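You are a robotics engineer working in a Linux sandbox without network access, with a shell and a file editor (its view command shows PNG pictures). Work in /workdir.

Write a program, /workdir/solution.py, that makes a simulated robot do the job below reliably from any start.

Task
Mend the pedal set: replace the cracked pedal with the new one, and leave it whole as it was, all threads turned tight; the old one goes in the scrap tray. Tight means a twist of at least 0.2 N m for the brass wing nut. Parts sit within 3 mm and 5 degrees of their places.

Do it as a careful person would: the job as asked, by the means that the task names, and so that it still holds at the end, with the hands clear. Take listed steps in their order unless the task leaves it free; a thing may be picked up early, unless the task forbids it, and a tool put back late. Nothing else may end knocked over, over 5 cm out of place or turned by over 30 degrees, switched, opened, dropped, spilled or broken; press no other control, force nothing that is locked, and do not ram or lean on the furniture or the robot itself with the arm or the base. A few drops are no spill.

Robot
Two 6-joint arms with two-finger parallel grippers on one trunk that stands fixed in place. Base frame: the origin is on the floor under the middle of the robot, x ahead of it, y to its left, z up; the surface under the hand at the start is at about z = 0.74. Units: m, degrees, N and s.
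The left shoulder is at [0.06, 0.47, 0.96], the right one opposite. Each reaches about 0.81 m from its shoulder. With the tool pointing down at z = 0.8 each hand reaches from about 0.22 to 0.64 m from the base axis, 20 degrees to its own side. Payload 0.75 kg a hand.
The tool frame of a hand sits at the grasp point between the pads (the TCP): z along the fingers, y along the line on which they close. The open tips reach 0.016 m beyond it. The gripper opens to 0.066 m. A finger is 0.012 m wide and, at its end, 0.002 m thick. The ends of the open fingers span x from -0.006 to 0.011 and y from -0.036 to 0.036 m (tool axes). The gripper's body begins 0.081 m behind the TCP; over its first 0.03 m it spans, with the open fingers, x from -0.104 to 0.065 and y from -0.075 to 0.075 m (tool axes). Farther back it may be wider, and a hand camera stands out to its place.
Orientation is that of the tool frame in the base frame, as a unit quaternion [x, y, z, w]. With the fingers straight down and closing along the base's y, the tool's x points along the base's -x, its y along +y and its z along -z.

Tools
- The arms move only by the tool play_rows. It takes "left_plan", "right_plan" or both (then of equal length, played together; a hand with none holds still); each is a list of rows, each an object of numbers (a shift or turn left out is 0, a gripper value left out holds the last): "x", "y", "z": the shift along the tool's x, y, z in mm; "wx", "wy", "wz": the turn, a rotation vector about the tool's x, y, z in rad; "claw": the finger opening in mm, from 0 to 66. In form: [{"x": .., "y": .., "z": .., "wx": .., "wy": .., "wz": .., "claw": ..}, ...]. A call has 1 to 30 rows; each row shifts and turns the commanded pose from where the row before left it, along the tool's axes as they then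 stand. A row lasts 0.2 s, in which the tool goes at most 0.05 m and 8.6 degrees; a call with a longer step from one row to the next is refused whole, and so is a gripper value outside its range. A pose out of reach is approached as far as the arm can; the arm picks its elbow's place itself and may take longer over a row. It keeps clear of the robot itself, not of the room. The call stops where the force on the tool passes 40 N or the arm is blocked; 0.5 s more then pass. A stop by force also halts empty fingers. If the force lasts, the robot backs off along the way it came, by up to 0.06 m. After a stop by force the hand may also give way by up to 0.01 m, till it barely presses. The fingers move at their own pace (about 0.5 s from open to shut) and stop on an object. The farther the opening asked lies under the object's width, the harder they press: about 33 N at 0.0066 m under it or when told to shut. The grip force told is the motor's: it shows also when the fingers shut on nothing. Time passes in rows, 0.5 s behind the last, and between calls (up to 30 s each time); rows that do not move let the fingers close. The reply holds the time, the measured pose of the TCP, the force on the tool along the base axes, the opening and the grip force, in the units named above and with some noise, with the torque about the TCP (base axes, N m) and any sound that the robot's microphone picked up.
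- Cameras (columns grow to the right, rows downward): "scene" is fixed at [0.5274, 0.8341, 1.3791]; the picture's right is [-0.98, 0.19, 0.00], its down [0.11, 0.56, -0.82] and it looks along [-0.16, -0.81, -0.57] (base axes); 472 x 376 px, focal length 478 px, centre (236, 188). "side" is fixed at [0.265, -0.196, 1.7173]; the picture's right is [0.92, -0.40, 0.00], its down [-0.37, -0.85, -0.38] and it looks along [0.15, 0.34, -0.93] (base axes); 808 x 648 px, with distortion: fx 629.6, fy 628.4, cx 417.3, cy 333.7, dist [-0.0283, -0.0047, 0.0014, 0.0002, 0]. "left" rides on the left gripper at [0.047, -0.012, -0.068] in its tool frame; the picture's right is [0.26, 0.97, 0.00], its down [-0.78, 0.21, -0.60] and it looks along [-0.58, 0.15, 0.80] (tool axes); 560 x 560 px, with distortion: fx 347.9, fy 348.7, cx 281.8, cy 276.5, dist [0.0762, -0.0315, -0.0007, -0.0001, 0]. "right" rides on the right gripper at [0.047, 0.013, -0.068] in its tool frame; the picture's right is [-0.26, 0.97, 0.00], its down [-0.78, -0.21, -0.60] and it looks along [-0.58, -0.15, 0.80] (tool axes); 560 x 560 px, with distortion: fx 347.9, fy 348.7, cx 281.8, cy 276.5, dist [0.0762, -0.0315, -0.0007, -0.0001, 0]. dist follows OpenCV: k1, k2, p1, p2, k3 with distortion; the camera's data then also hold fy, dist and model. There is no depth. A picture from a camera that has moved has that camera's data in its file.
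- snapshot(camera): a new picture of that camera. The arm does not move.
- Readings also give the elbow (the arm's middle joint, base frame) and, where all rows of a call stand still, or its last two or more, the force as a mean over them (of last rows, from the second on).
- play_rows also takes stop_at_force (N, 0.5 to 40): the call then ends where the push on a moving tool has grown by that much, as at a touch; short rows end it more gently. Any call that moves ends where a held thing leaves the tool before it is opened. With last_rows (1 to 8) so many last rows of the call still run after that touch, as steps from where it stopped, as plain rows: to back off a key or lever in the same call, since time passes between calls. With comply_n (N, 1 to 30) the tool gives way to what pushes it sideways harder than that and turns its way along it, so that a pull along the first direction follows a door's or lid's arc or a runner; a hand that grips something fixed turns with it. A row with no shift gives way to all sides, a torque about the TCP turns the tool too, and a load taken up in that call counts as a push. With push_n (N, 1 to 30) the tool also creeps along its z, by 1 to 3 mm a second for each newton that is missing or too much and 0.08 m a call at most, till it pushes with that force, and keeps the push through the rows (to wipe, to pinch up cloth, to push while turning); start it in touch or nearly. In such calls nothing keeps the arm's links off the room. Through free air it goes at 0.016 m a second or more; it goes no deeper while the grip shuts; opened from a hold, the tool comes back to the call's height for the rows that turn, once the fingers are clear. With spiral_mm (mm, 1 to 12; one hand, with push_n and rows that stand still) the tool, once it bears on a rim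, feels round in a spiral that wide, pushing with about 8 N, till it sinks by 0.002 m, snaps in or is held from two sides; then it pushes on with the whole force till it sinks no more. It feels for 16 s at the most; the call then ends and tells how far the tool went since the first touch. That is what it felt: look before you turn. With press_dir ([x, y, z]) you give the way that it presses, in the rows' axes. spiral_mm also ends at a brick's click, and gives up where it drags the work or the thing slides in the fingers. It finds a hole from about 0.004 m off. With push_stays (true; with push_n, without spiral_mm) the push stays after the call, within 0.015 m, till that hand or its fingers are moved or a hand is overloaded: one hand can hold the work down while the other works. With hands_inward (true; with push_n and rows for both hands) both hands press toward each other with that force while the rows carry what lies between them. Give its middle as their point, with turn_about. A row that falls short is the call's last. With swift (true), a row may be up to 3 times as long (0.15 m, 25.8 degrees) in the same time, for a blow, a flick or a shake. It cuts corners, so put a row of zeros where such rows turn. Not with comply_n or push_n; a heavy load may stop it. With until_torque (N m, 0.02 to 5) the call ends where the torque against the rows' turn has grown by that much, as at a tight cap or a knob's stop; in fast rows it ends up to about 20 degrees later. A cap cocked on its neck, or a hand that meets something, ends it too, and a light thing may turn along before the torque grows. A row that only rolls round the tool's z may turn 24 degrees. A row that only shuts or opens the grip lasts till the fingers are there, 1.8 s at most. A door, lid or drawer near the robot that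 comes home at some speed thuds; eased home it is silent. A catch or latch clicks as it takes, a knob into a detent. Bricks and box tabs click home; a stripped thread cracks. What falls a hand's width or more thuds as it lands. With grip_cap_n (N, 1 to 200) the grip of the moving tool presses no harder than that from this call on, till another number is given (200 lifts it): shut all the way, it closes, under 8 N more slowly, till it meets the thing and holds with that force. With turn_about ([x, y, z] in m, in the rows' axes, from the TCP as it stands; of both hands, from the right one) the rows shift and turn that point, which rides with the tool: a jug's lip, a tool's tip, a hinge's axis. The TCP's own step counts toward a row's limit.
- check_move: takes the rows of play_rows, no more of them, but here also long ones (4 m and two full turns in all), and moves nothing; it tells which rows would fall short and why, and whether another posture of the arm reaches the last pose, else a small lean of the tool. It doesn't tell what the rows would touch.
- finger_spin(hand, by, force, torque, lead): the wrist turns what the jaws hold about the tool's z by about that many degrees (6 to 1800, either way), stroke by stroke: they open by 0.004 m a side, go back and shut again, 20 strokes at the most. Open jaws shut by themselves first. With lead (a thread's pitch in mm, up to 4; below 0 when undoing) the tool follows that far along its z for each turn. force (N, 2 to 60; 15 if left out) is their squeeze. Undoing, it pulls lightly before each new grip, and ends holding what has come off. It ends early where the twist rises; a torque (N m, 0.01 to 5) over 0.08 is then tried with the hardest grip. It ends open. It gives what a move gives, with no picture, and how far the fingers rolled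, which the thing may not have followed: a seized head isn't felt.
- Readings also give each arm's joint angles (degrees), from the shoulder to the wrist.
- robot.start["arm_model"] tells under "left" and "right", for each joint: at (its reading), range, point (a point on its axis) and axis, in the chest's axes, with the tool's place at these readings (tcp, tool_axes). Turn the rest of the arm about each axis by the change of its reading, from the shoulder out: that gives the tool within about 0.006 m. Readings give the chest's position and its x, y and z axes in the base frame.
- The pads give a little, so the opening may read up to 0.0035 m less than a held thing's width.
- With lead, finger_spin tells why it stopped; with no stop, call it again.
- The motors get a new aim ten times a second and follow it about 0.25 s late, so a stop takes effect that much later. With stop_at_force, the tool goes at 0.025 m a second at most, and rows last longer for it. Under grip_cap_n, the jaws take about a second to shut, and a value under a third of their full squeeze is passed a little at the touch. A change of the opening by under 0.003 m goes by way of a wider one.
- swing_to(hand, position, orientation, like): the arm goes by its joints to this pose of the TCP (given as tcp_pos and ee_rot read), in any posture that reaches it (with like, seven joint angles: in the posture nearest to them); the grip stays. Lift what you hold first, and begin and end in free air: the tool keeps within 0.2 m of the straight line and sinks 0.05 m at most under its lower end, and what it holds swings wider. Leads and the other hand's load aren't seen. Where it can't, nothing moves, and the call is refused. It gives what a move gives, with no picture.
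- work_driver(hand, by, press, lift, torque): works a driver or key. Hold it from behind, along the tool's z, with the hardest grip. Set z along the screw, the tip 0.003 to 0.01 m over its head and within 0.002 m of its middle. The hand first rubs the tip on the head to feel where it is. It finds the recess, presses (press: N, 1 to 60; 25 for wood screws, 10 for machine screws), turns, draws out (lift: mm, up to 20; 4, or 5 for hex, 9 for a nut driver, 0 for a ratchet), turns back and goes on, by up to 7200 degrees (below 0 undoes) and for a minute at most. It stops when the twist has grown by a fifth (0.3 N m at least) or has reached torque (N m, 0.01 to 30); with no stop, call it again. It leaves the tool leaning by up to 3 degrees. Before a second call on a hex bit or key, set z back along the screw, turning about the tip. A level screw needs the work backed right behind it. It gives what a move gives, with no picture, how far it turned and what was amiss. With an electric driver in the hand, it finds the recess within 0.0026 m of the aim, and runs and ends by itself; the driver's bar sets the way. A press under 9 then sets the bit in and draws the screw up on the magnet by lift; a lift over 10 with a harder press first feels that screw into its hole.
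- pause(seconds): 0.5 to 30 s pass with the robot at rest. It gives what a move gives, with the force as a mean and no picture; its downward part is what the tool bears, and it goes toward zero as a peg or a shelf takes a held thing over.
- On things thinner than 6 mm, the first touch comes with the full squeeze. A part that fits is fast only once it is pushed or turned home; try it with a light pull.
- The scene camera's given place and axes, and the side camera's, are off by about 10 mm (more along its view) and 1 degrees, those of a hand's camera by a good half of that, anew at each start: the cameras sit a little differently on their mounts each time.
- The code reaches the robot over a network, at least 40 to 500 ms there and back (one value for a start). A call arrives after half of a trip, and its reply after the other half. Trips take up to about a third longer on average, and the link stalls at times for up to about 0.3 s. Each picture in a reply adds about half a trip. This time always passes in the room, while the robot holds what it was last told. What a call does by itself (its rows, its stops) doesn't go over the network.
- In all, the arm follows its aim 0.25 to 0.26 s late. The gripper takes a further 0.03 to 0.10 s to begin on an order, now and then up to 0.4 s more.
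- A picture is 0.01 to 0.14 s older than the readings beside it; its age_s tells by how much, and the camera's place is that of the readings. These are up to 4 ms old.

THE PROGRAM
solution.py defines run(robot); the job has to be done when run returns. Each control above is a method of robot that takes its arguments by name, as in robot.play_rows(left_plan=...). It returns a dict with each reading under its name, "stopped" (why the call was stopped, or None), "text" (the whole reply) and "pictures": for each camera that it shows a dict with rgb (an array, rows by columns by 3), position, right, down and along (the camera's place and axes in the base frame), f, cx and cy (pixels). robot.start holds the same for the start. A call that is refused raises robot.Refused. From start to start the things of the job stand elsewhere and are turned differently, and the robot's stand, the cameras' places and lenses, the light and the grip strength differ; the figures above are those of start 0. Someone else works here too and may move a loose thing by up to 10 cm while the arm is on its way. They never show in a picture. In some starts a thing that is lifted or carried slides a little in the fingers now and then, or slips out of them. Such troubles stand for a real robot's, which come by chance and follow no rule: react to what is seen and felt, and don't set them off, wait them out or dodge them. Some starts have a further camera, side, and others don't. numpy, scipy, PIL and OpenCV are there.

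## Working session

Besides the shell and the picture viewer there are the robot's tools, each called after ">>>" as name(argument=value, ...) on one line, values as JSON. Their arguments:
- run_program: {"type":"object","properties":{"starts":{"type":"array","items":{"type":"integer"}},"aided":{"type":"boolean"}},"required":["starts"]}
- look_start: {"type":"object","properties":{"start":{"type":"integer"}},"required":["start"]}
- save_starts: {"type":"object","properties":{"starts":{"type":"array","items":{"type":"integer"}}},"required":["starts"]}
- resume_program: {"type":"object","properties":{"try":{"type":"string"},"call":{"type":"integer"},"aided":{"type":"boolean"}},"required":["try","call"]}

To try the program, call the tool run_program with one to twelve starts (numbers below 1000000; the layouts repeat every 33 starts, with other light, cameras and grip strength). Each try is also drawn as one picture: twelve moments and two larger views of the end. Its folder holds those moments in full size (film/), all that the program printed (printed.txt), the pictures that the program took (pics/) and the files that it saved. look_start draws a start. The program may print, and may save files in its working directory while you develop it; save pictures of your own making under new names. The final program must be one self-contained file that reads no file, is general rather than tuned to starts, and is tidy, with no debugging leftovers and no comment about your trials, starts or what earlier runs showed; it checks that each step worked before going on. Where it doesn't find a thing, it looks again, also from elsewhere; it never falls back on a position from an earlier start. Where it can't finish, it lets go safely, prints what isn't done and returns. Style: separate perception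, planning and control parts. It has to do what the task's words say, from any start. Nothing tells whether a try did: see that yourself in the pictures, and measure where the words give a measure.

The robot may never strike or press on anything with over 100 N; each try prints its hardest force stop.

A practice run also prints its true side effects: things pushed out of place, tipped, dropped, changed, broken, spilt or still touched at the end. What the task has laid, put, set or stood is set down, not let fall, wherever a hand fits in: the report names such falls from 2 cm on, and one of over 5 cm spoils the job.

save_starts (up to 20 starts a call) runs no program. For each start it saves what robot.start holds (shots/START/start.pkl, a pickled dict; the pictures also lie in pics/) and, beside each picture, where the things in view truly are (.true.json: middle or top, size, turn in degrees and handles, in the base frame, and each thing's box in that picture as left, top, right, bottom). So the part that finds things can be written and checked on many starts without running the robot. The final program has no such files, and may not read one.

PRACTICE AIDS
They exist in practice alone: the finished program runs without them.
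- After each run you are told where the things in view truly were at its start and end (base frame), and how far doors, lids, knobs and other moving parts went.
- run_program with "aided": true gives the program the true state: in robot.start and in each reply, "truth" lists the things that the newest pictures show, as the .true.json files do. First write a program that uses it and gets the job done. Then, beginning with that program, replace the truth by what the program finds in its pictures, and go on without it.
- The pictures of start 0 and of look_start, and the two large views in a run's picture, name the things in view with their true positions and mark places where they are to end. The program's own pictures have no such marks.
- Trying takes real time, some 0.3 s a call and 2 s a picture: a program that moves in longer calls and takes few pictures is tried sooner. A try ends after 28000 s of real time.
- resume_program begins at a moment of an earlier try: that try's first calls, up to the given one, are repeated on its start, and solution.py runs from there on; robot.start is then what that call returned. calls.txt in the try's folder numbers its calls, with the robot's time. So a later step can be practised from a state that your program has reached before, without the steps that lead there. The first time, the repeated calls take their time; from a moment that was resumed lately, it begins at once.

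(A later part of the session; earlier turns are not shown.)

View /workdir/v/m.png

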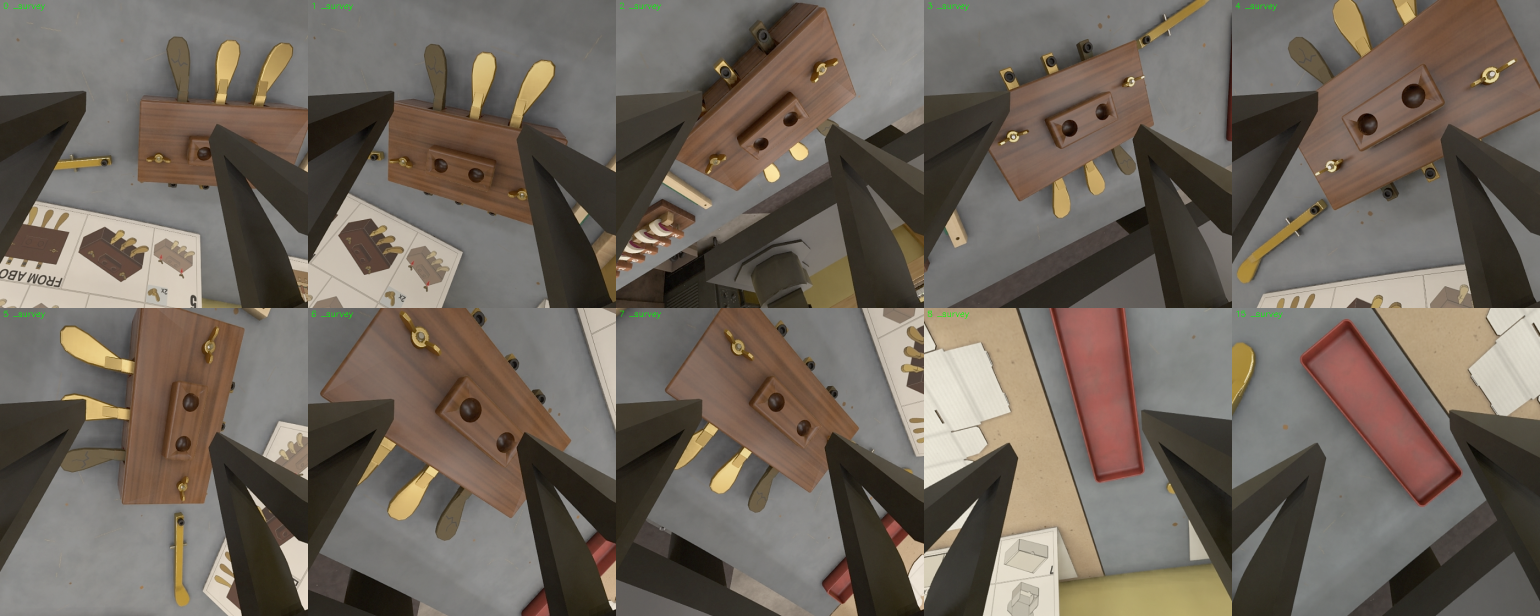

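```bash
cd /workdir && ls && wc -l src/*.py && cat build.py e.py devlib.py
```

```text
build.py
ctl.py
dev.py
devlib.py
dry.py
e.py
fing.py
fing2.py
fing3.py
fm.pkl
fr.npy
fr.py
g.npy
g1.pkl
g1.py
g2.pkl
g2.py
g3.py
g4.pkl
g4.py
geo.py
mont.py
nom.pkl
pics
reach.py
runs
shots
solution.py
src
start0
t1.py
t10.py
t11.py
t12.py
t13.py
t14.py
t15.py
t16.py
t17.py
t18.py
t2.py
t3.py
t4.py
t5.py
t6.py
t7.py
t8.py
t9.py
tab.py
v
vis.py
vl.py
x28.py
xl.py
xlib.py
  143 src/a_geometry.py
  241 src/b_vision.py
  202 src/c_models.py
  200 src/d_finding.py
   68 src/e_hand_eye.py
   43 src/g_scene.py
  196 src/h_planning.py
  171 src/m_arm.py
  177 src/n_skills.py
   43 src/p_threads.py
  168 src/r_job.py
 1652 total
import glob,sys,base64,zlib
HEAD='''from dataclasses import dataclass, replace
from itertools import islice, product
from typing import NamedTuple

import cv2
import numpy as np
from scipy.optimize import least_squares
from scipy.spatial.transform import Rotation

'''
def source(extra=()):
    out=HEAD+''.join(open(f).read() for f in sorted(glob.glob('src/*.py')))
    for f in extra:
        if f.endswith('.pkl'): out+='STATE=%r\n'%base64.b64encode(zlib.compress(open(f,'rb').read())).decode()
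        else: out+=open(f).read()
    return out
if __name__=='__main__': open('solution.py','w').write(source(sys.argv[1:]).rstrip()+'\n')
FIRST=[('_survey',lambda J:J.survey()),('arranged',lambda J:J.arrange()),('_spots',lambda J:J.choose_spots()),
 ('_ln',lambda J:J.attempt(J.take_off,'left nut')),('_rn',lambda J:J.attempt(J.take_off,'right nut')),
 ('_cover',lambda J:J.attempt(J.take_off,'cover')),('_bar',lambda J:J.attempt(J.take_off,'bar')),('apart',lambda J:J.attempt(J.scrap_pedal))]
def run(robot): stages(robot,FIRST)
# ---- dev only ----
import pickle,base64,zlib
np.set_printoptions(precision=2,suppress=True,linewidth=200)
class Spy:
    """counts calls, logs pictures"""
    def __init__(s,robot,n=0): s.robot=robot; s.start=robot.start; s.n=n; s.log=[]; s.last=robot.start; s.Refused=robot.Refused; s.truth={}; s.tag=''; s.note(robot.start)
    def note(s,r):
        new={}
        for t in r.get('truth') or []: new.setdefault(t['name'],[]).append(t)
        s.truth.update(new)
    def __getattr__(s,name):
        if name.startswith('__'): raise AttributeError(name)
        def f(**k):
            s.n+=1; r=getattr(s.robot,name)(**k); s.note(r)
            if name=='snapshot': s.log.append(dict(tag=s.tag,cam=k['camera'],pic=r['pictures'][k['camera']],n=s.n,truth=r.get('truth'),r={a:b for a,b in s.last.items() if a not in('pictures','text','truth')}))
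            elif 'left_tcp_pos' in r:
                s.last=r; x=s.extra()
                if x: print('  [%d]'%s.n,*x)
            return r
        return f
    def extra(s): return [l for l in s.last['text'].split('\n') if l.strip() and not l.startswith(('left_','right_','chest','t:','left joints','right joints','stops so far'))]
    def dump(s): pickle.dump(s.log,open('log.pkl','wb'))
    def T(s,name,k=0):
        t=s.truth[name][k]; return level(*t['centre'][:2],BENCH,rad(t['yaw']))
    def tell(s,*names):
        for n in names:
            for t in s.truth.get(n,[]): print('    truth',n,t.get('centre'),t.get('size'),t.get('yaw'),t.get('tilt'),t.get('foot_top_z'))
_look=Arm.look
def _logged(self):
    v=_look(self); self.robot.log[-1].update(joints=v.joints,width=v.width,offsets=self.offsets.copy(),mount=self.mount.copy(),tool=v.tool); return v
Arm.look=_logged
class _P(pickle.Pickler):
    def persistent_id(s,o): return 'robot' if isinstance(o,Spy) else None
    def reducer_override(s,o):
        if isinstance(o,type) and globals().get(o.__name__) is o and o.__module__==Spy.__module__: return (eval,('__import__("builtins")._G["%s"]'%o.__name__,))
        return NotImplemented
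class _U(pickle.Unpickler):
    def persistent_load(s,i): return s.spy
import builtins,io; builtins._G=globals()
def checkpoint(spy,state,name):
    with open(f'state_{name}.pkl','wb') as f: _P(f).dump((spy.n,spy.truth,state))
    print('CHECKPOINT',name,'call',spy.n)
def restore(spy):
    u=_U(io.BytesIO(zlib.decompress(base64.b64decode(STATE)))); u.spy=spy; spy.n,t,state=u.load(); t.update(spy.truth); spy.truth=t; return state
def show(A,tag='',H=np.eye(4)):
    T=inv(H)@A.pose; print(tag,'p',T[:3,3]*1e3,'z',np.degrees(T[:2,2]),'yaw %.1f'%np.degrees(np.arctan2(-T[1,0],-T[0,0])),'F',A.force,'T',A.torque,'w',A.width)
DEBUG=1
def stages(robot,names,first=None):
    R=Spy(robot); import time
    try:
        J=restore(R) if 'STATE' in globals() else Job(R)
        for name,f in names:
            print('==',name,'call',R.n,'t %.0f'%R.last['t'],'cpu %.0f'%time.process_time()); R.tag=name; f(J)
            if name[0]!='_': checkpoint(R,J,name)
    finally: R.dump()
```

```bash
cd /workdir && cat src/a_geometry.py src/b_vision.py src/c_models.py
```

```text
# ======================================================================================
# Geometry
# ======================================================================================

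UP = np.array([0.0, 0.0, 1.0])
DOWN_AXES = np.diag([-1.0, 1.0, -1.0])
rad = np.radians


def unit(v):
    v = np.asarray(v, float)
    return v / np.maximum(np.linalg.norm(v, axis=-1, keepdims=True), 1e-12)


def norm(v):
    return float(np.linalg.norm(v))


def wrap(angle, period=2 * np.pi):
    return (angle + period / 2) % period - period / 2


def rotation(vector):
    return cv2.Rodrigues(np.asarray(vector, float))[0]


def rotvec(R):
    return Rotation.from_matrix(R).as_rotvec()


def frame(R=None, p=(0, 0, 0)):
    T = np.eye(4)
    T[:3, 3] = p
    if R is not None:
        T[:3, :3] = R
    return T


def shift(x=0.0, y=0.0, z=0.0):
    return frame(None, (x, y, z))


def level(x, y, z, yaw):
    """The frame of a thing that stands upright."""
    return frame(rotation([0, 0, yaw]), (x, y, z))


def downward(p, yaw=0.0, pitch=0.0):
    """A tool pose with the fingers down; a positive pitch leans the wrist toward `yaw`."""
    return frame(rotation([0, 0, yaw]) @ rotation([0, pitch, 0]) @ DOWN_AXES, p)


def raised(T, by):
    return shift(z=by) @ T


def twist(v):
    return frame(rotation(v[3:6]), v[:3])


def untwist(T):
    return np.r_[T[:3, 3], rotvec(T[:3, :3])]


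def inv(T):
    return frame(T[:3, :3].T, -T[:3, :3].T @ T[:3, 3])


def apply(T, points):
    return np.asarray(points, float) @ T[:3, :3].T + T[:3, 3]


def yaw_of(T):
    return float(np.arctan2(T[1, 0], T[0, 0]))


def tilt_of(T):
    return float(np.arccos(np.clip(T[2, 2], -1, 1)))


def blend(A, B, t):
    """The pose a share `t` of the way from A to B."""
    turn = rotvec(A[:3, :3].T @ B[:3, :3])
    return frame(A[:3, :3] @ rotation(turn * t), A[:3, 3] + t * (B[:3, 3] - A[:3, 3]))


class Chain:
    """Kinematics of one arm, from the model in robot.start."""

    JOINTS = [0, 1, 3, 4, 5, 6]

    def __init__(self, model, chest):
        pick = self.JOINTS
        self.axes = unit(np.array(model["axis"])[pick]) @ chest[:3, :3].T
        self.points = apply(chest, np.array(model["point"])[pick])
        self.zero = rad(model["at"])[pick]
        self.limits = rad(model["range"])[pick]
        axes = Rotation.from_matrix(np.array(model["tool_axes"]).T).as_matrix()
        self.tool = chest @ frame(axes, model["tcp"])
        self.shoulder = self.points[1]
        self.span = norm(self.points[2] - self.points[1]) + norm(self.points[4] - self.points[2])
        self.hand_length = norm(self.tool[:3, 3] - self.points[4])
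        self.roll_sense = np.sign(self.axes[5] @ self.tool[:3, 2])

    def forward(self, q, jacobian=False):
        T, axes, points = np.eye(4), [], []
        for axis, point, angle in zip(self.axes, self.points, q - self.zero):
            axes.append(T[:3, :3] @ axis)
            points.append(T[:3, :3] @ point + T[:3, 3])
            R = rotation(axis * angle)
            T = T @ frame(R, point - R @ point)
        T = T @ self.tool
        if not jacobian:
            return T
        return T, np.vstack([np.cross(axes, T[:3, 3] - points).T, np.array(axes).T])

    def inverse(self, T, q):
        """The joint angles for T that are reached from `q`."""
        q = q.copy()
        for _ in range(40):
            F, J = self.forward(q, True)
            error = np.r_[T[:3, 3] - F[:3, 3], rotvec(T[:3, :3] @ F[:3, :3].T)]
            if abs(error).max() < 2e-6:
                break
            step = np.linalg.solve(J.T @ J + 1e-7 * np.eye(6), J.T @ error)
            q += step / max(1.0, abs(step).max() / 0.5)
            q[2] = max(q[2], 0.02)
        return q

    def roll_to(self, q, T):
        """`q` with the last joint turned so that the tool's x is nearest to that of T."""
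        return q + np.eye(6)[5] * self.roll_sense * yaw_of(inv(self.forward(q)) @ T)

    def stretch(self, T):
        """The distance from the shoulder to the wrist, less the most it can be."""
        return norm(apply(T, [0, 0, -self.hand_length]) - self.shoulder) - self.span

    def within_reach(self, T):
        """The pose, drawn toward the shoulder as far as need be."""
        way = unit(apply(T, [0, 0, -self.hand_length]) - self.shoulder)
        return shift(*(-way * max(0.0, self.stretch(T) + 0.002))) @ T


# ======================================================================================
# Perception: pictures, outline models and fitting one to the other
# ======================================================================================

BRIGHTER = unit([1, 1, 1])
BLUER = unit([-1, 0, 1])
REDDER = unit([2, -1, -1])
ANY = np.zeros(3)


def sample(image, uv):
    """The image at real-valued pixel places of any array shape."""
    uv = np.asarray(uv, np.float32)
    flat = uv.reshape(-1, 2)
    count = len(flat)
    grid = np.concatenate([flat, np.zeros((1024 - count % 1024, 2), np.float32)])
    values = cv2.remap(image, grid.reshape(-1, 1024, 2), None, cv2.INTER_LINEAR,
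                       borderMode=cv2.BORDER_REPLICATE)
    return values.reshape((-1,) + image.shape[2:])[:count].reshape(uv.shape[:-1] + image.shape[2:])


class View:
    """One picture with its lens and its camera's pose (camera to base)."""

    def __init__(self, picture):
        self.rgb = picture["rgb"]
        self.focal = np.array([picture["f"], picture.get("fy", picture["f"])])
        self.centre = np.array([picture["cx"], picture["cy"]])
        self.dist = np.array(picture.get("dist", np.zeros(5)), float)
        axes = np.stack([picture["right"], picture["down"], picture["along"]], 1)
        self.pose = frame(Rotation.from_matrix(axes).as_matrix(), picture["position"])
        self.image = cv2.GaussianBlur(self.rgb.astype(np.float32), (0, 0), 0.7)
        self.clear()

    def clear(self):
        self.free = np.zeros(self.rgb.shape[:2], np.float32)
        self.free[3:-3, 3:-3] = 1

    def pixels(self, points):
        """Pixel places of points in camera axes."""
        z = np.maximum(points[..., 2], 1e-3)
        x, y = points[..., 0] / z, points[..., 1] / z
        k1, k2, p1, p2, k3 = self.dist
        r2 = np.minimum(x * x + y * y, 2.0)
        gain = 1 + r2 * (k1 + r2 * (k2 + r2 * k3))
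        bent = np.stack([x * gain + 2 * p1 * x * y + p2 * (r2 + 2 * x * x),
                         y * gain + p1 * (r2 + 2 * y * y) + 2 * p2 * x * y], -1)
        return bent * self.focal + self.centre

    def project(self, points):
        return self.pixels(apply(inv(self.pose), points))

    def hide(self, outline, margin=4):
        """Leave the inside of a pixel polygon out of all further measuring."""
        mask = np.zeros(self.free.shape, np.uint8)
        cv2.fillPoly(mask, [np.clip(outline, -5000, 5000).astype(np.int32)], 1)
        self.free *= 1 - cv2.dilate(mask, np.ones((2 * margin + 1,) * 2, np.uint8))

    def edges(self, uv, normal, reach, contrast, count=3):
        """The strongest edges along each normal: their offsets in pixels, and the trust in them."""
        steps = np.arange(-reach - 2.5, reach + 2.51, 0.5)
        line = uv[:, None] + steps[None, :, None] * normal[:, None]
        side = np.c_[-normal[:, 1], normal[:, 0]][:, None]
        profile = sum(sample(self.image, line + k * side) for k in (-1.2, 0, 1.2)) / 3
        slope = np.linalg.norm(profile[:, 2:] - profile[:, :-2], axis=2)
        before, at, after = slope[:, 1:-3], slope[:, 2:-2], slope[:, 3:-1]
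        change = np.log((profile[:, 6:] + 10) / (profile[:, :-6] + 10))
        strength = np.where(contrast.any(1)[:, None], (change * contrast[:, None]).sum(2),
                            np.linalg.norm(change, axis=2) * 0.6)
        strength = strength * ((at > before) & (at >= after))
        offset = steps[3:-3] + 0.25 * (before - after) / np.minimum(before - 2 * at + after, -1e-6)
        best = np.argsort(-strength, 1)[:, :count]
        strength = np.take_along_axis(strength, best, 1)
        rank = np.where(contrast.any(1)[:, None], strength / np.maximum(strength[:, :1], 0.01), 1)
        trust = np.clip(strength / 0.25, 0, 1) * (strength > 0.045) * rank
        return np.take_along_axis(offset, best, 1), trust


class Shape:
    """Points on the edges of a thing, with the two faces that meet at each, and its solids.

    An edge is used where it is an outline (one face seen), a `crease` also where both are
    seen. `contrast` tells how the colour changes from the inside out, if that is known.
    """

    def __init__(self):
        self.table = np.zeros((0, 18))
        self.solids = []

    @property
    def points(self):
        return self.table[:, :3]

    @property
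    def corners(self):
        """The eight corners of each solid."""
        picks = np.array(list(np.ndindex(2, 2, 2)))
        return np.array([solid[picks, [0, 1, 2]] for solid in self.solids])

    def keep(self, which):
        self.table = self.table[which]

    def add(self, points, tangent, face_a, face_b, bevel=0.0, crease=False, contrast=ANY,
            weight=1.0):
        count = len(points)
        columns = [np.broadcast_to(v, (count, 3))
                   for v in (points, unit(tangent), unit(face_a), unit(face_b), contrast)]
        extra = np.broadcast_to([bevel, crease, weight], (count, 3))
        self.table = np.vstack([self.table, np.hstack(columns + [extra])])

    def line(self, start, end, face_a, face_b, step=0.005, **kind):
        start, end = np.array(start, float), np.array(end, float)
        count = max(1, int(round(norm(end - start) / step)))
        points = start + ((np.arange(count) + 0.5) / count)[:, None] * (end - start)
        self.add(points, end - start, face_a, face_b, **kind)

    def prism(self, outline, low, high, parts="tb", **kind):
        """Top (t), upright (s) and bottom (b) edges over an anticlockwise outline."""
        outline = np.array(outline, float)
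        along = unit(np.roll(outline, -1, 0) - outline)
        faces = np.c_[along[:, 1], -along[:, 0], np.zeros(len(outline))]
        for i, (a, b) in enumerate(zip(outline, np.roll(outline, -1, 0))):
            if "t" in parts:
                self.line([*a, high], [*b, high], faces[i], UP, **kind)
            if "b" in parts:
                self.line([*a, low], [*b, low], faces[i], -UP, **kind)
            if "s" in parts:
                self.line([*a, low], [*a, high], faces[i - 1], faces[i], **kind)

    def box(self, low, high, parts="tsb", **kind):
        (x0, y0, z0), (x1, y1, z1) = low, high
        self.prism([(x0, y0), (x1, y0), (x1, y1), (x0, y1)], z0, z1, parts, **kind)
        self.solids.append(np.array([low, high], float))

    def ring(self, centre, radius, count, hole=False, face=UP, **kind):
        angle = np.arange(count) * 2 * np.pi / count
        out = np.c_[np.cos(angle), np.sin(angle), np.zeros(count)]
        self.add(np.array(centre) + radius * out, np.cross(UP, out), face, -out if hole else out,
                 **kind)

    def include(self, other, T=np.eye(4)):
        """Take in another shape, shifted or turned by right angles."""
        table = other.table.copy()
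        table[:, :12] = (table[:, :12].reshape(-1, 4, 3) @ T[:3, :3].T).reshape(-1, 12)
        table[:, :3] += T[:3, 3]
        self.table = np.vstack([self.table, table])
        self.solids += [np.sort(apply(T, solid), 0) for solid in other.solids]
        return self

    def hidden(self, points, eye):
        """Which of the points lie behind one of the solids."""
        if not self.solids or not len(points):
            return np.zeros(len(points), bool)
        low, high = np.array(self.solids).transpose(1, 0, 2)[:, :, None]
        ray = unit(eye - points)
        ray = np.where(abs(ray) < 1e-9, 1e-9, ray)
        a, b = (low + 0.0006 - points) / ray, (high - 0.0006 - points) / ray
        near, far = np.minimum(a, b).max(2), np.maximum(a, b).min(2)
        return ((near < far) & (far > 0.002) & (near < norm(eye - points[0]))).any(0)

    def outline(self, view, to_camera):
        """The edge points that the view shows: points, pixels, outward normals, table rows."""
        eye = inv(to_camera)[:3, 3]
        t = self.table
        ray = unit(eye - t[:, :3])
        a, b = (ray * t[:, 6:9]).sum(1), (ray * t[:, 9:12]).sum(1)
        rim = a * b < 0
        keep = rim | ((t[:, 16] > 0) & (a > 0))
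        t, ray, rim = t[keep], ray[keep], rim[keep]
        corner = t[:, 6:9] + t[:, 9:12]
        out = unit(np.cross(t[:, 3:6], ray))
        lean = np.where(rim, (out * corner).sum(1), (out * t[:, 9:12]).sum(1))
        out *= np.where(lean < 0, -1, 1)[:, None]
        points = t[:, :3] + t[:, 15:16] * (np.where(rim[:, None], out, unit(corner)) - corner)
        in_camera = apply(to_camera, points)
        uv = view.pixels(in_camera)
        along = unit(view.pixels(apply(to_camera, points + 1e-4 * t[:, 3:6])) - uv)
        normal = np.c_[along[:, 1], -along[:, 0]]
        outward = view.pixels(apply(to_camera, points + 1e-4 * out)) - uv
        normal *= np.where((outward * normal).sum(1) < 0, -1, 1)[:, None]
        seen = (sample(view.free, uv) > 0.9) & (in_camera[:, 2] > 0.02)
        seen[seen] = ~self.hidden(t[seen, :3], eye)
        return points[seen], uv[seen], normal[seen], t[seen]


class Fit(NamedTuple):
    x: np.ndarray         # the fitted numbers
    share: float          # how much of the outline in sight lies on an edge
    count: int            # how many points do
    spread: np.ndarray    # standard deviation of each number
    shares: list          # the share in each view
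    placings: list        # the shape's frame in each view's camera axes


def refine(views, shape, place, start, prior, reaches=(10, 6, 4, 2.5, 2), mean=None,
           jitter=(0.0003, 0.0012)):
    """Fit numbers x so that the shape, placed by place(x, view) in camera axes, lies on edges.

    `prior` is the standard deviation of x about `mean`; each view may also be off by `jitter`.
    """
    size = len(start)
    x = np.r_[start, np.zeros(6 * len(views))]
    centre = np.r_[start if mean is None else mean, np.zeros(6 * len(views))]
    stiffness = 1 / np.r_[prior, np.tile(np.repeat(jitter, 3), len(views))] ** 2

    def placed(values, k):
        return twist(values[size + 6 * k:size + 6 * k + 6]) @ place(values[:size], views[k])

    for reach in reaches:
        found = []
        for k, view in enumerate(views):
            points, uv, normal, rows = shape.outline(view, placed(x, k))
            offset, strength = view.edges(uv, normal, reach, rows[:, 12:15])
            T = place(x[:size], view)
            chain = np.stack([untwist(place(x[:size] + 1e-6 * e, view) @ inv(T)) / 1e-6
                              for e in np.eye(size)], 1)
            found.append((points, uv, normal, offset, strength, rows[:, 17], chain))
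        for scale in (reach / 2, reach / 3, reach / 4, reach / 5):
            H, g, hits = np.diag(stiffness), stiffness * (centre - x), []
            for k, (points, uv, normal, offset, strength, weight, chain) in enumerate(found):
                P = apply(placed(x, k), points)
                gap = offset - ((views[k].pixels(P) - uv) * normal).sum(1)[:, None]
                score = strength / (1 + (gap / scale) ** 2)
                pick = np.arange(len(P)), score.argmax(1)
                gap, w = gap[pick], score[pick] * weight / max(scale, 0.6) ** 2
                hits.append((abs(gap) < 1.2) & (strength[pick] > 0))
                slope = normal * views[k].focal / P[:, 2:]
                slope = np.c_[slope, -(slope * P[:, :2]).sum(1) / P[:, 2]]
                J6 = np.c_[slope, np.cross(P, slope)]
                J = np.c_[J6 @ chain, J6]
                columns = np.r_[np.arange(size), size + 6 * k + np.arange(6)]
                H[np.ix_(columns, columns)] += J.T @ (J * w[:, None])
                g[columns] += J.T @ (w * gap)
            x = x + np.linalg.solve(H, g)
    every = np.concatenate(hits)
    return Fit(x[:size], float(every.sum() / max(len(every), 1)), int(every.sum()),
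               np.sqrt(np.diag(np.linalg.inv(H)))[:size],
               [float(h.sum() / max(len(h), 1)) for h in hits],
               [placed(x, k) for k in range(len(views))])


# ======================================================================================
# Perception: what the things look like
# ======================================================================================

# A finger's outline against the picture, as (x, distance out from the pad, z) in tool axes:
# across the tip, back along the pad's far side, and back along the near outer side.
FINGER_EDGES = np.array([[[0.0069, 0.0001, 0.0166], [-0.0041, 0.0001, 0.0163]],
                         [[-0.0022, 0.0001, 0.0158], [-0.0254, 0.0065, -0.0482]],
                         [[0.0080, 0.0025, 0.0158], [0.0175, 0.0225, -0.0312]]])
FINGER_TIP, OPEN = 0.016, 0.066
BENCH = 0.74

# The pedal set in its own frame: x to the player's right, y to the back, z up from the bench.
HALF_LENGTH, HALF_WIDTH = 0.125, 0.0675
PEDAL_SEAT, BAR_SEAT, RIM_TOP, COVER_TOP = 0.029, 0.044, 0.056, 0.072
STUD_TOP, HANDLE_TOP = 0.086, 0.0944
STUD_X, PIVOT_Y = 0.092, 0.018
SLOTS = (-0.06, 0.0, 0.06)
TRAY_FLOOR = 0.004


def camera_mount(hand):
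    """Where a hand's camera is meant to sit (camera to tool)."""
    side = 1 if hand == "right" else -1
    along = unit([-0.5770, -0.1526 * side, 0.8023])
    right = unit([-0.1526 * side, 0.5770, 0])
    return frame(np.stack([right, np.cross(along, right), along], 1),
                 [0.0474, 0.0125 * side, -0.0675])


def finger_edges(width, side):
    edges = FINGER_EDGES.copy()
    edges[..., 1] = side * (edges[..., 1] + width / 2)
    return edges


def finger_shape(width):
    shape = Shape()
    for side in (-1, 1):
        tip, far, near = finger_edges(width, side)
        inward = np.array([0, -side, 0])
        for edge, out, first, last, count in ((tip, inward, 0.15, 0.85, 6),
                                              (far, inward, 0.04, 1.0, 24),
                                              (near, np.array([1, 0, 0]), 0.04, 1.0, 20)):
            points = edge[0] + np.linspace(first, last, count)[:, None] * (edge[1] - edge[0])
            facing = unit([0.047, 0, -0.068] - points)
            shape.add(points, edge[1] - edge[0], facing, out, crease=True,
                      contrast=BRIGHTER)
    return shape


def circle(radius, count):
    angle = np.arange(count) * 2 * np.pi / count
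    return radius * np.c_[np.cos(angle), np.sin(angle)]


def nut_shape():
    radius, height, thickness = 0.0065, 0.0098, 0.0014
    shape = Shape()
    shape.ring([0, 0, height], radius, 20, bevel=0.0005, crease=True)
    shape.ring([0, 0, 0], radius, 20, face=-UP, bevel=0.0005)
    shape.ring([0, 0, height], 0.0034, 12, hole=True, crease=True, contrast=-BRIGHTER)
    shape.prism(circle(radius, 20), 0, height, "s", step=0.002)
    shape.box([-0.0055, -0.0055, 0], [0.0055, 0.0055, height], "")
    wing = Shape()
    wing.prism([(0.006, 0.003), (0.0118, 0.005), (0.0183, 0.0126), (0.0187, 0.017),
                (0.015, 0.0193), (0.010, 0.018), (0.0055, height)], -thickness, thickness,
               "tsb", step=0.002)
    wing.keep(wing.points[:, 0] > 0.0072)
    wing.box([0.006, 0.007, -thickness], [0.0175, 0.0175, thickness], "")
    for yaw in (0, np.pi):
        shape.include(wing, level(0, 0, 0, yaw) @ frame(rotation([np.pi / 2, 0, 0])))
    return shape


def pad_solids(bend):
    """A pedal's foot pad, bent to the right (1), to the left (-1) or straight (0)."""
    shape = Shape()
    for middle, half, front, back in ((0.003, 0.0095, -0.102, -0.082), (0.008, 0.014, -0.122, -0.102),
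                                      (0.0135, 0.0165, -0.14, -0.122), (0.016, 0.013, -0.152, -0.14)):
        shape.box([bend * middle - half, front, 0], [bend * middle + half, back, 0.0064], "")
    return shape


def pedal_shape():
    """The right-hand pedal; x = 0 runs along its shank, y is that of the housing."""
    shape = Shape()
    shape.box([-0.008, -0.082, 0], [0.008, 0.0933, 0.0125], "tb", bevel=0.0005, contrast=BLUER)
    shape.keep(shape.points[:, 1] > -0.081)
    shape.ring([0, 0.0822, 0.0205], 0.0067, 16, bevel=0.0005)
    shape.box([-0.005, 0.077, 0.0125], [0.005, 0.087, 0.0205], "")
    pad = Shape()
    pad.prism([(-0.0073, -0.0823), (-0.0061, -0.121), (-0.0021, -0.1373), (0.0033, -0.1485),
               (0.0097, -0.1532), (0.0215, -0.1532), (0.030, -0.147), (0.0317, -0.1387),
               (0.0275, -0.1222), (0.0074, -0.0823)], 0, 0.0064, bevel=0.001, contrast=BLUER,
              step=0.004)
    pad.keep(pad.points[:, 1] < -0.1)
    pad.include(pad_solids(1))
    pin = Shape()
    pin.prism(circle(0.0025, 12), 0.009, 0.019, "ts", step=0.002)
    pin.box([-0.002, -0.002, 0.008], [0.002, 0.002, 0.0185], "")
    for side in (-1, 1):
        shape.include(pin, frame(rotation([0, side * np.pi / 2, 0]), [0, PIVOT_Y, 0.006]))
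    return shape.include(pad)


def bar_shape():
    shape = Shape()
    shape.box([-0.106, -0.012, 0], [0.106, 0.012, 0.012], bevel=0.0003, contrast=-BRIGHTER,
              step=0.004)
    for x in (-STUD_X, STUD_X):
        shape.ring([x, 0, 0.012], 0.0033, 12, hole=True, crease=True, contrast=-BRIGHTER)
    return shape


def cover_shape():
    top, handle = COVER_TOP - RIM_TOP, HANDLE_TOP - RIM_TOP
    shape = Shape()
    shape.box([-HALF_LENGTH, -HALF_WIDTH, 0], [HALF_LENGTH, HALF_WIDTH, top], "tb",
              bevel=0.0025, contrast=BLUER, step=0.006)
    shape.box([-0.0462, -0.021, top], [0.0462, 0.021, handle], "")
    for side in (-1, 1):
        shape.ring([side * 0.026, 0, handle], 0.0109, 24, hole=True, crease=True,
                   contrast=-BRIGHTER)
        shape.ring([side * STUD_X, PIVOT_Y, top], 0.0035, 12, hole=True, crease=True,
                   contrast=-BRIGHTER)
    return shape


def tray_shape():
    shape = Shape()
    for z, length, width, face in ((0.0254, 0.1507, 0.0478, UP), (0.004, 0.15, 0.0476, -UP)):
        for side in (-1, 1):
            shape.line([-0.138, side * width, z], [0.138, side * width, z], [0, side, 0], face,
                       step=0.008, contrast=-REDDER, bevel=0.001)
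            shape.line([side * length, -0.035, z], [side * length, 0.035, z], [side, 0, 0], face,
                       contrast=-REDDER, bevel=0.001)
    shape.box([-0.15, -0.0475, 0.004], [0.15, 0.0475, 0.0254], "")
    return shape


def housing_shape(cover=True, bar=True, empty_slot=None):
    """The housing with the parts that are in it."""
    shape = Shape()
    shape.prism([(-HALF_LENGTH, -HALF_WIDTH), (HALF_LENGTH, -HALF_WIDTH),
                 (HALF_LENGTH, HALF_WIDTH), (-HALF_LENGTH, HALF_WIDTH)], 0.0003, RIM_TOP, "sb",
                bevel=0.001, contrast=BLUER, step=0.006)
    for x in set(SLOTS) - {empty_slot}:
        shape.box([x - 0.008, -0.082, PEDAL_SEAT], [x + 0.008, 0.0933, 0.0425], "")
        shape.include(pad_solids(np.sign(x)), shift(x, 0, PEDAL_SEAT))
    for x in (-STUD_X, STUD_X):
        shape.box([x - 0.0025, PIVOT_Y - 0.0025, BAR_SEAT], [x + 0.0025, PIVOT_Y + 0.0025, STUD_TOP],
                  "")
    if cover:
        shape.box([-HALF_LENGTH, -HALF_WIDTH, 0], [HALF_LENGTH, HALF_WIDTH, RIM_TOP], "")
        lid = cover_shape()
        lid.keep((lid.points[:, 2] > 0.001) & (abs(abs(lid.points[:, 0]) - STUD_X)
                                               + abs(lid.points[:, 1] - PIVOT_Y) > 0.008))
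        return shape.include(lid, shift(z=RIM_TOP))
    return shape.include(open_top_shape()).include(bar_shape() if bar else Shape(),
                                                   shift(0, PIVOT_Y, BAR_SEAT))


def open_top_shape():
    """The slotted walls and the bearing blocks, as they show with the cover off."""
    def between_slots(end, gap):
        cuts = [-end] + [x + side * gap for x in SLOTS for side in (-1, 1)] + [end]
        return zip(cuts[::2], cuts[1::2])

    shape = Shape()
    for left, right in between_slots(HALF_LENGTH, 0.0097):
        for front, back in ((-HALF_WIDTH, -0.05), (0.0525, HALF_WIDTH)):
            shape.box([left, front, 0], [right, back, RIM_TOP], "t", crease=True, bevel=0.0005)
    for left, right in ((-HALF_LENGTH, -0.11), (0.11, HALF_LENGTH)):
        shape.box([left, -0.05, 0], [right, 0.0525, RIM_TOP], "t", crease=True, bevel=0.0005)
    x, y = abs(shape.points[:, :2]).T
    shape.keep((x < 0.111) | (x > HALF_LENGTH - 0.001) | (y > HALF_WIDTH - 0.001))
    for left, right in between_slots(0.1066, 0.0087):
        shape.box([left, 0.006, 0], [right, 0.03, 0.0435], "t", crease=True, contrast=-BRIGHTER,
                  step=0.004)
    shape.box([-HALF_LENGTH, -HALF_WIDTH, 0], [HALF_LENGTH, HALF_WIDTH, 0.012], "")
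    return shape


@dataclass(eq=False)
class Kind:
    """A kind of loose thing, and how the fingers hold it."""
    shape: Shape
    period: float                   # the turn after which it is the same
    grip: np.ndarray = None         # the tool's pose in its frame
    width: float = 0.0              # the opening while it is held
    opening: float = 0.0            # the opening to come at it with


NUT = Kind(nut_shape(), np.pi, downward([0, 0, 0.0205]), 0.0125, 0.046)
PEDAL = Kind(pedal_shape(), 2 * np.pi, downward([0, -0.02, 0.018], -np.pi / 2), 0.0156, 0.036)
BAR = Kind(bar_shape(), np.pi, downward([0, 0, 0.0185]), 0.0232, 0.044)
COVER = Kind(cover_shape(), 2 * np.pi, downward([0, 0, 0.036]), 0.0418, OPEN)
HOUSING = Kind(housing_shape(), 2 * np.pi, shift(z=RIM_TOP) @ COVER.grip, 0.0418, OPEN)
TRAY = Kind(tray_shape(), np.pi)
```

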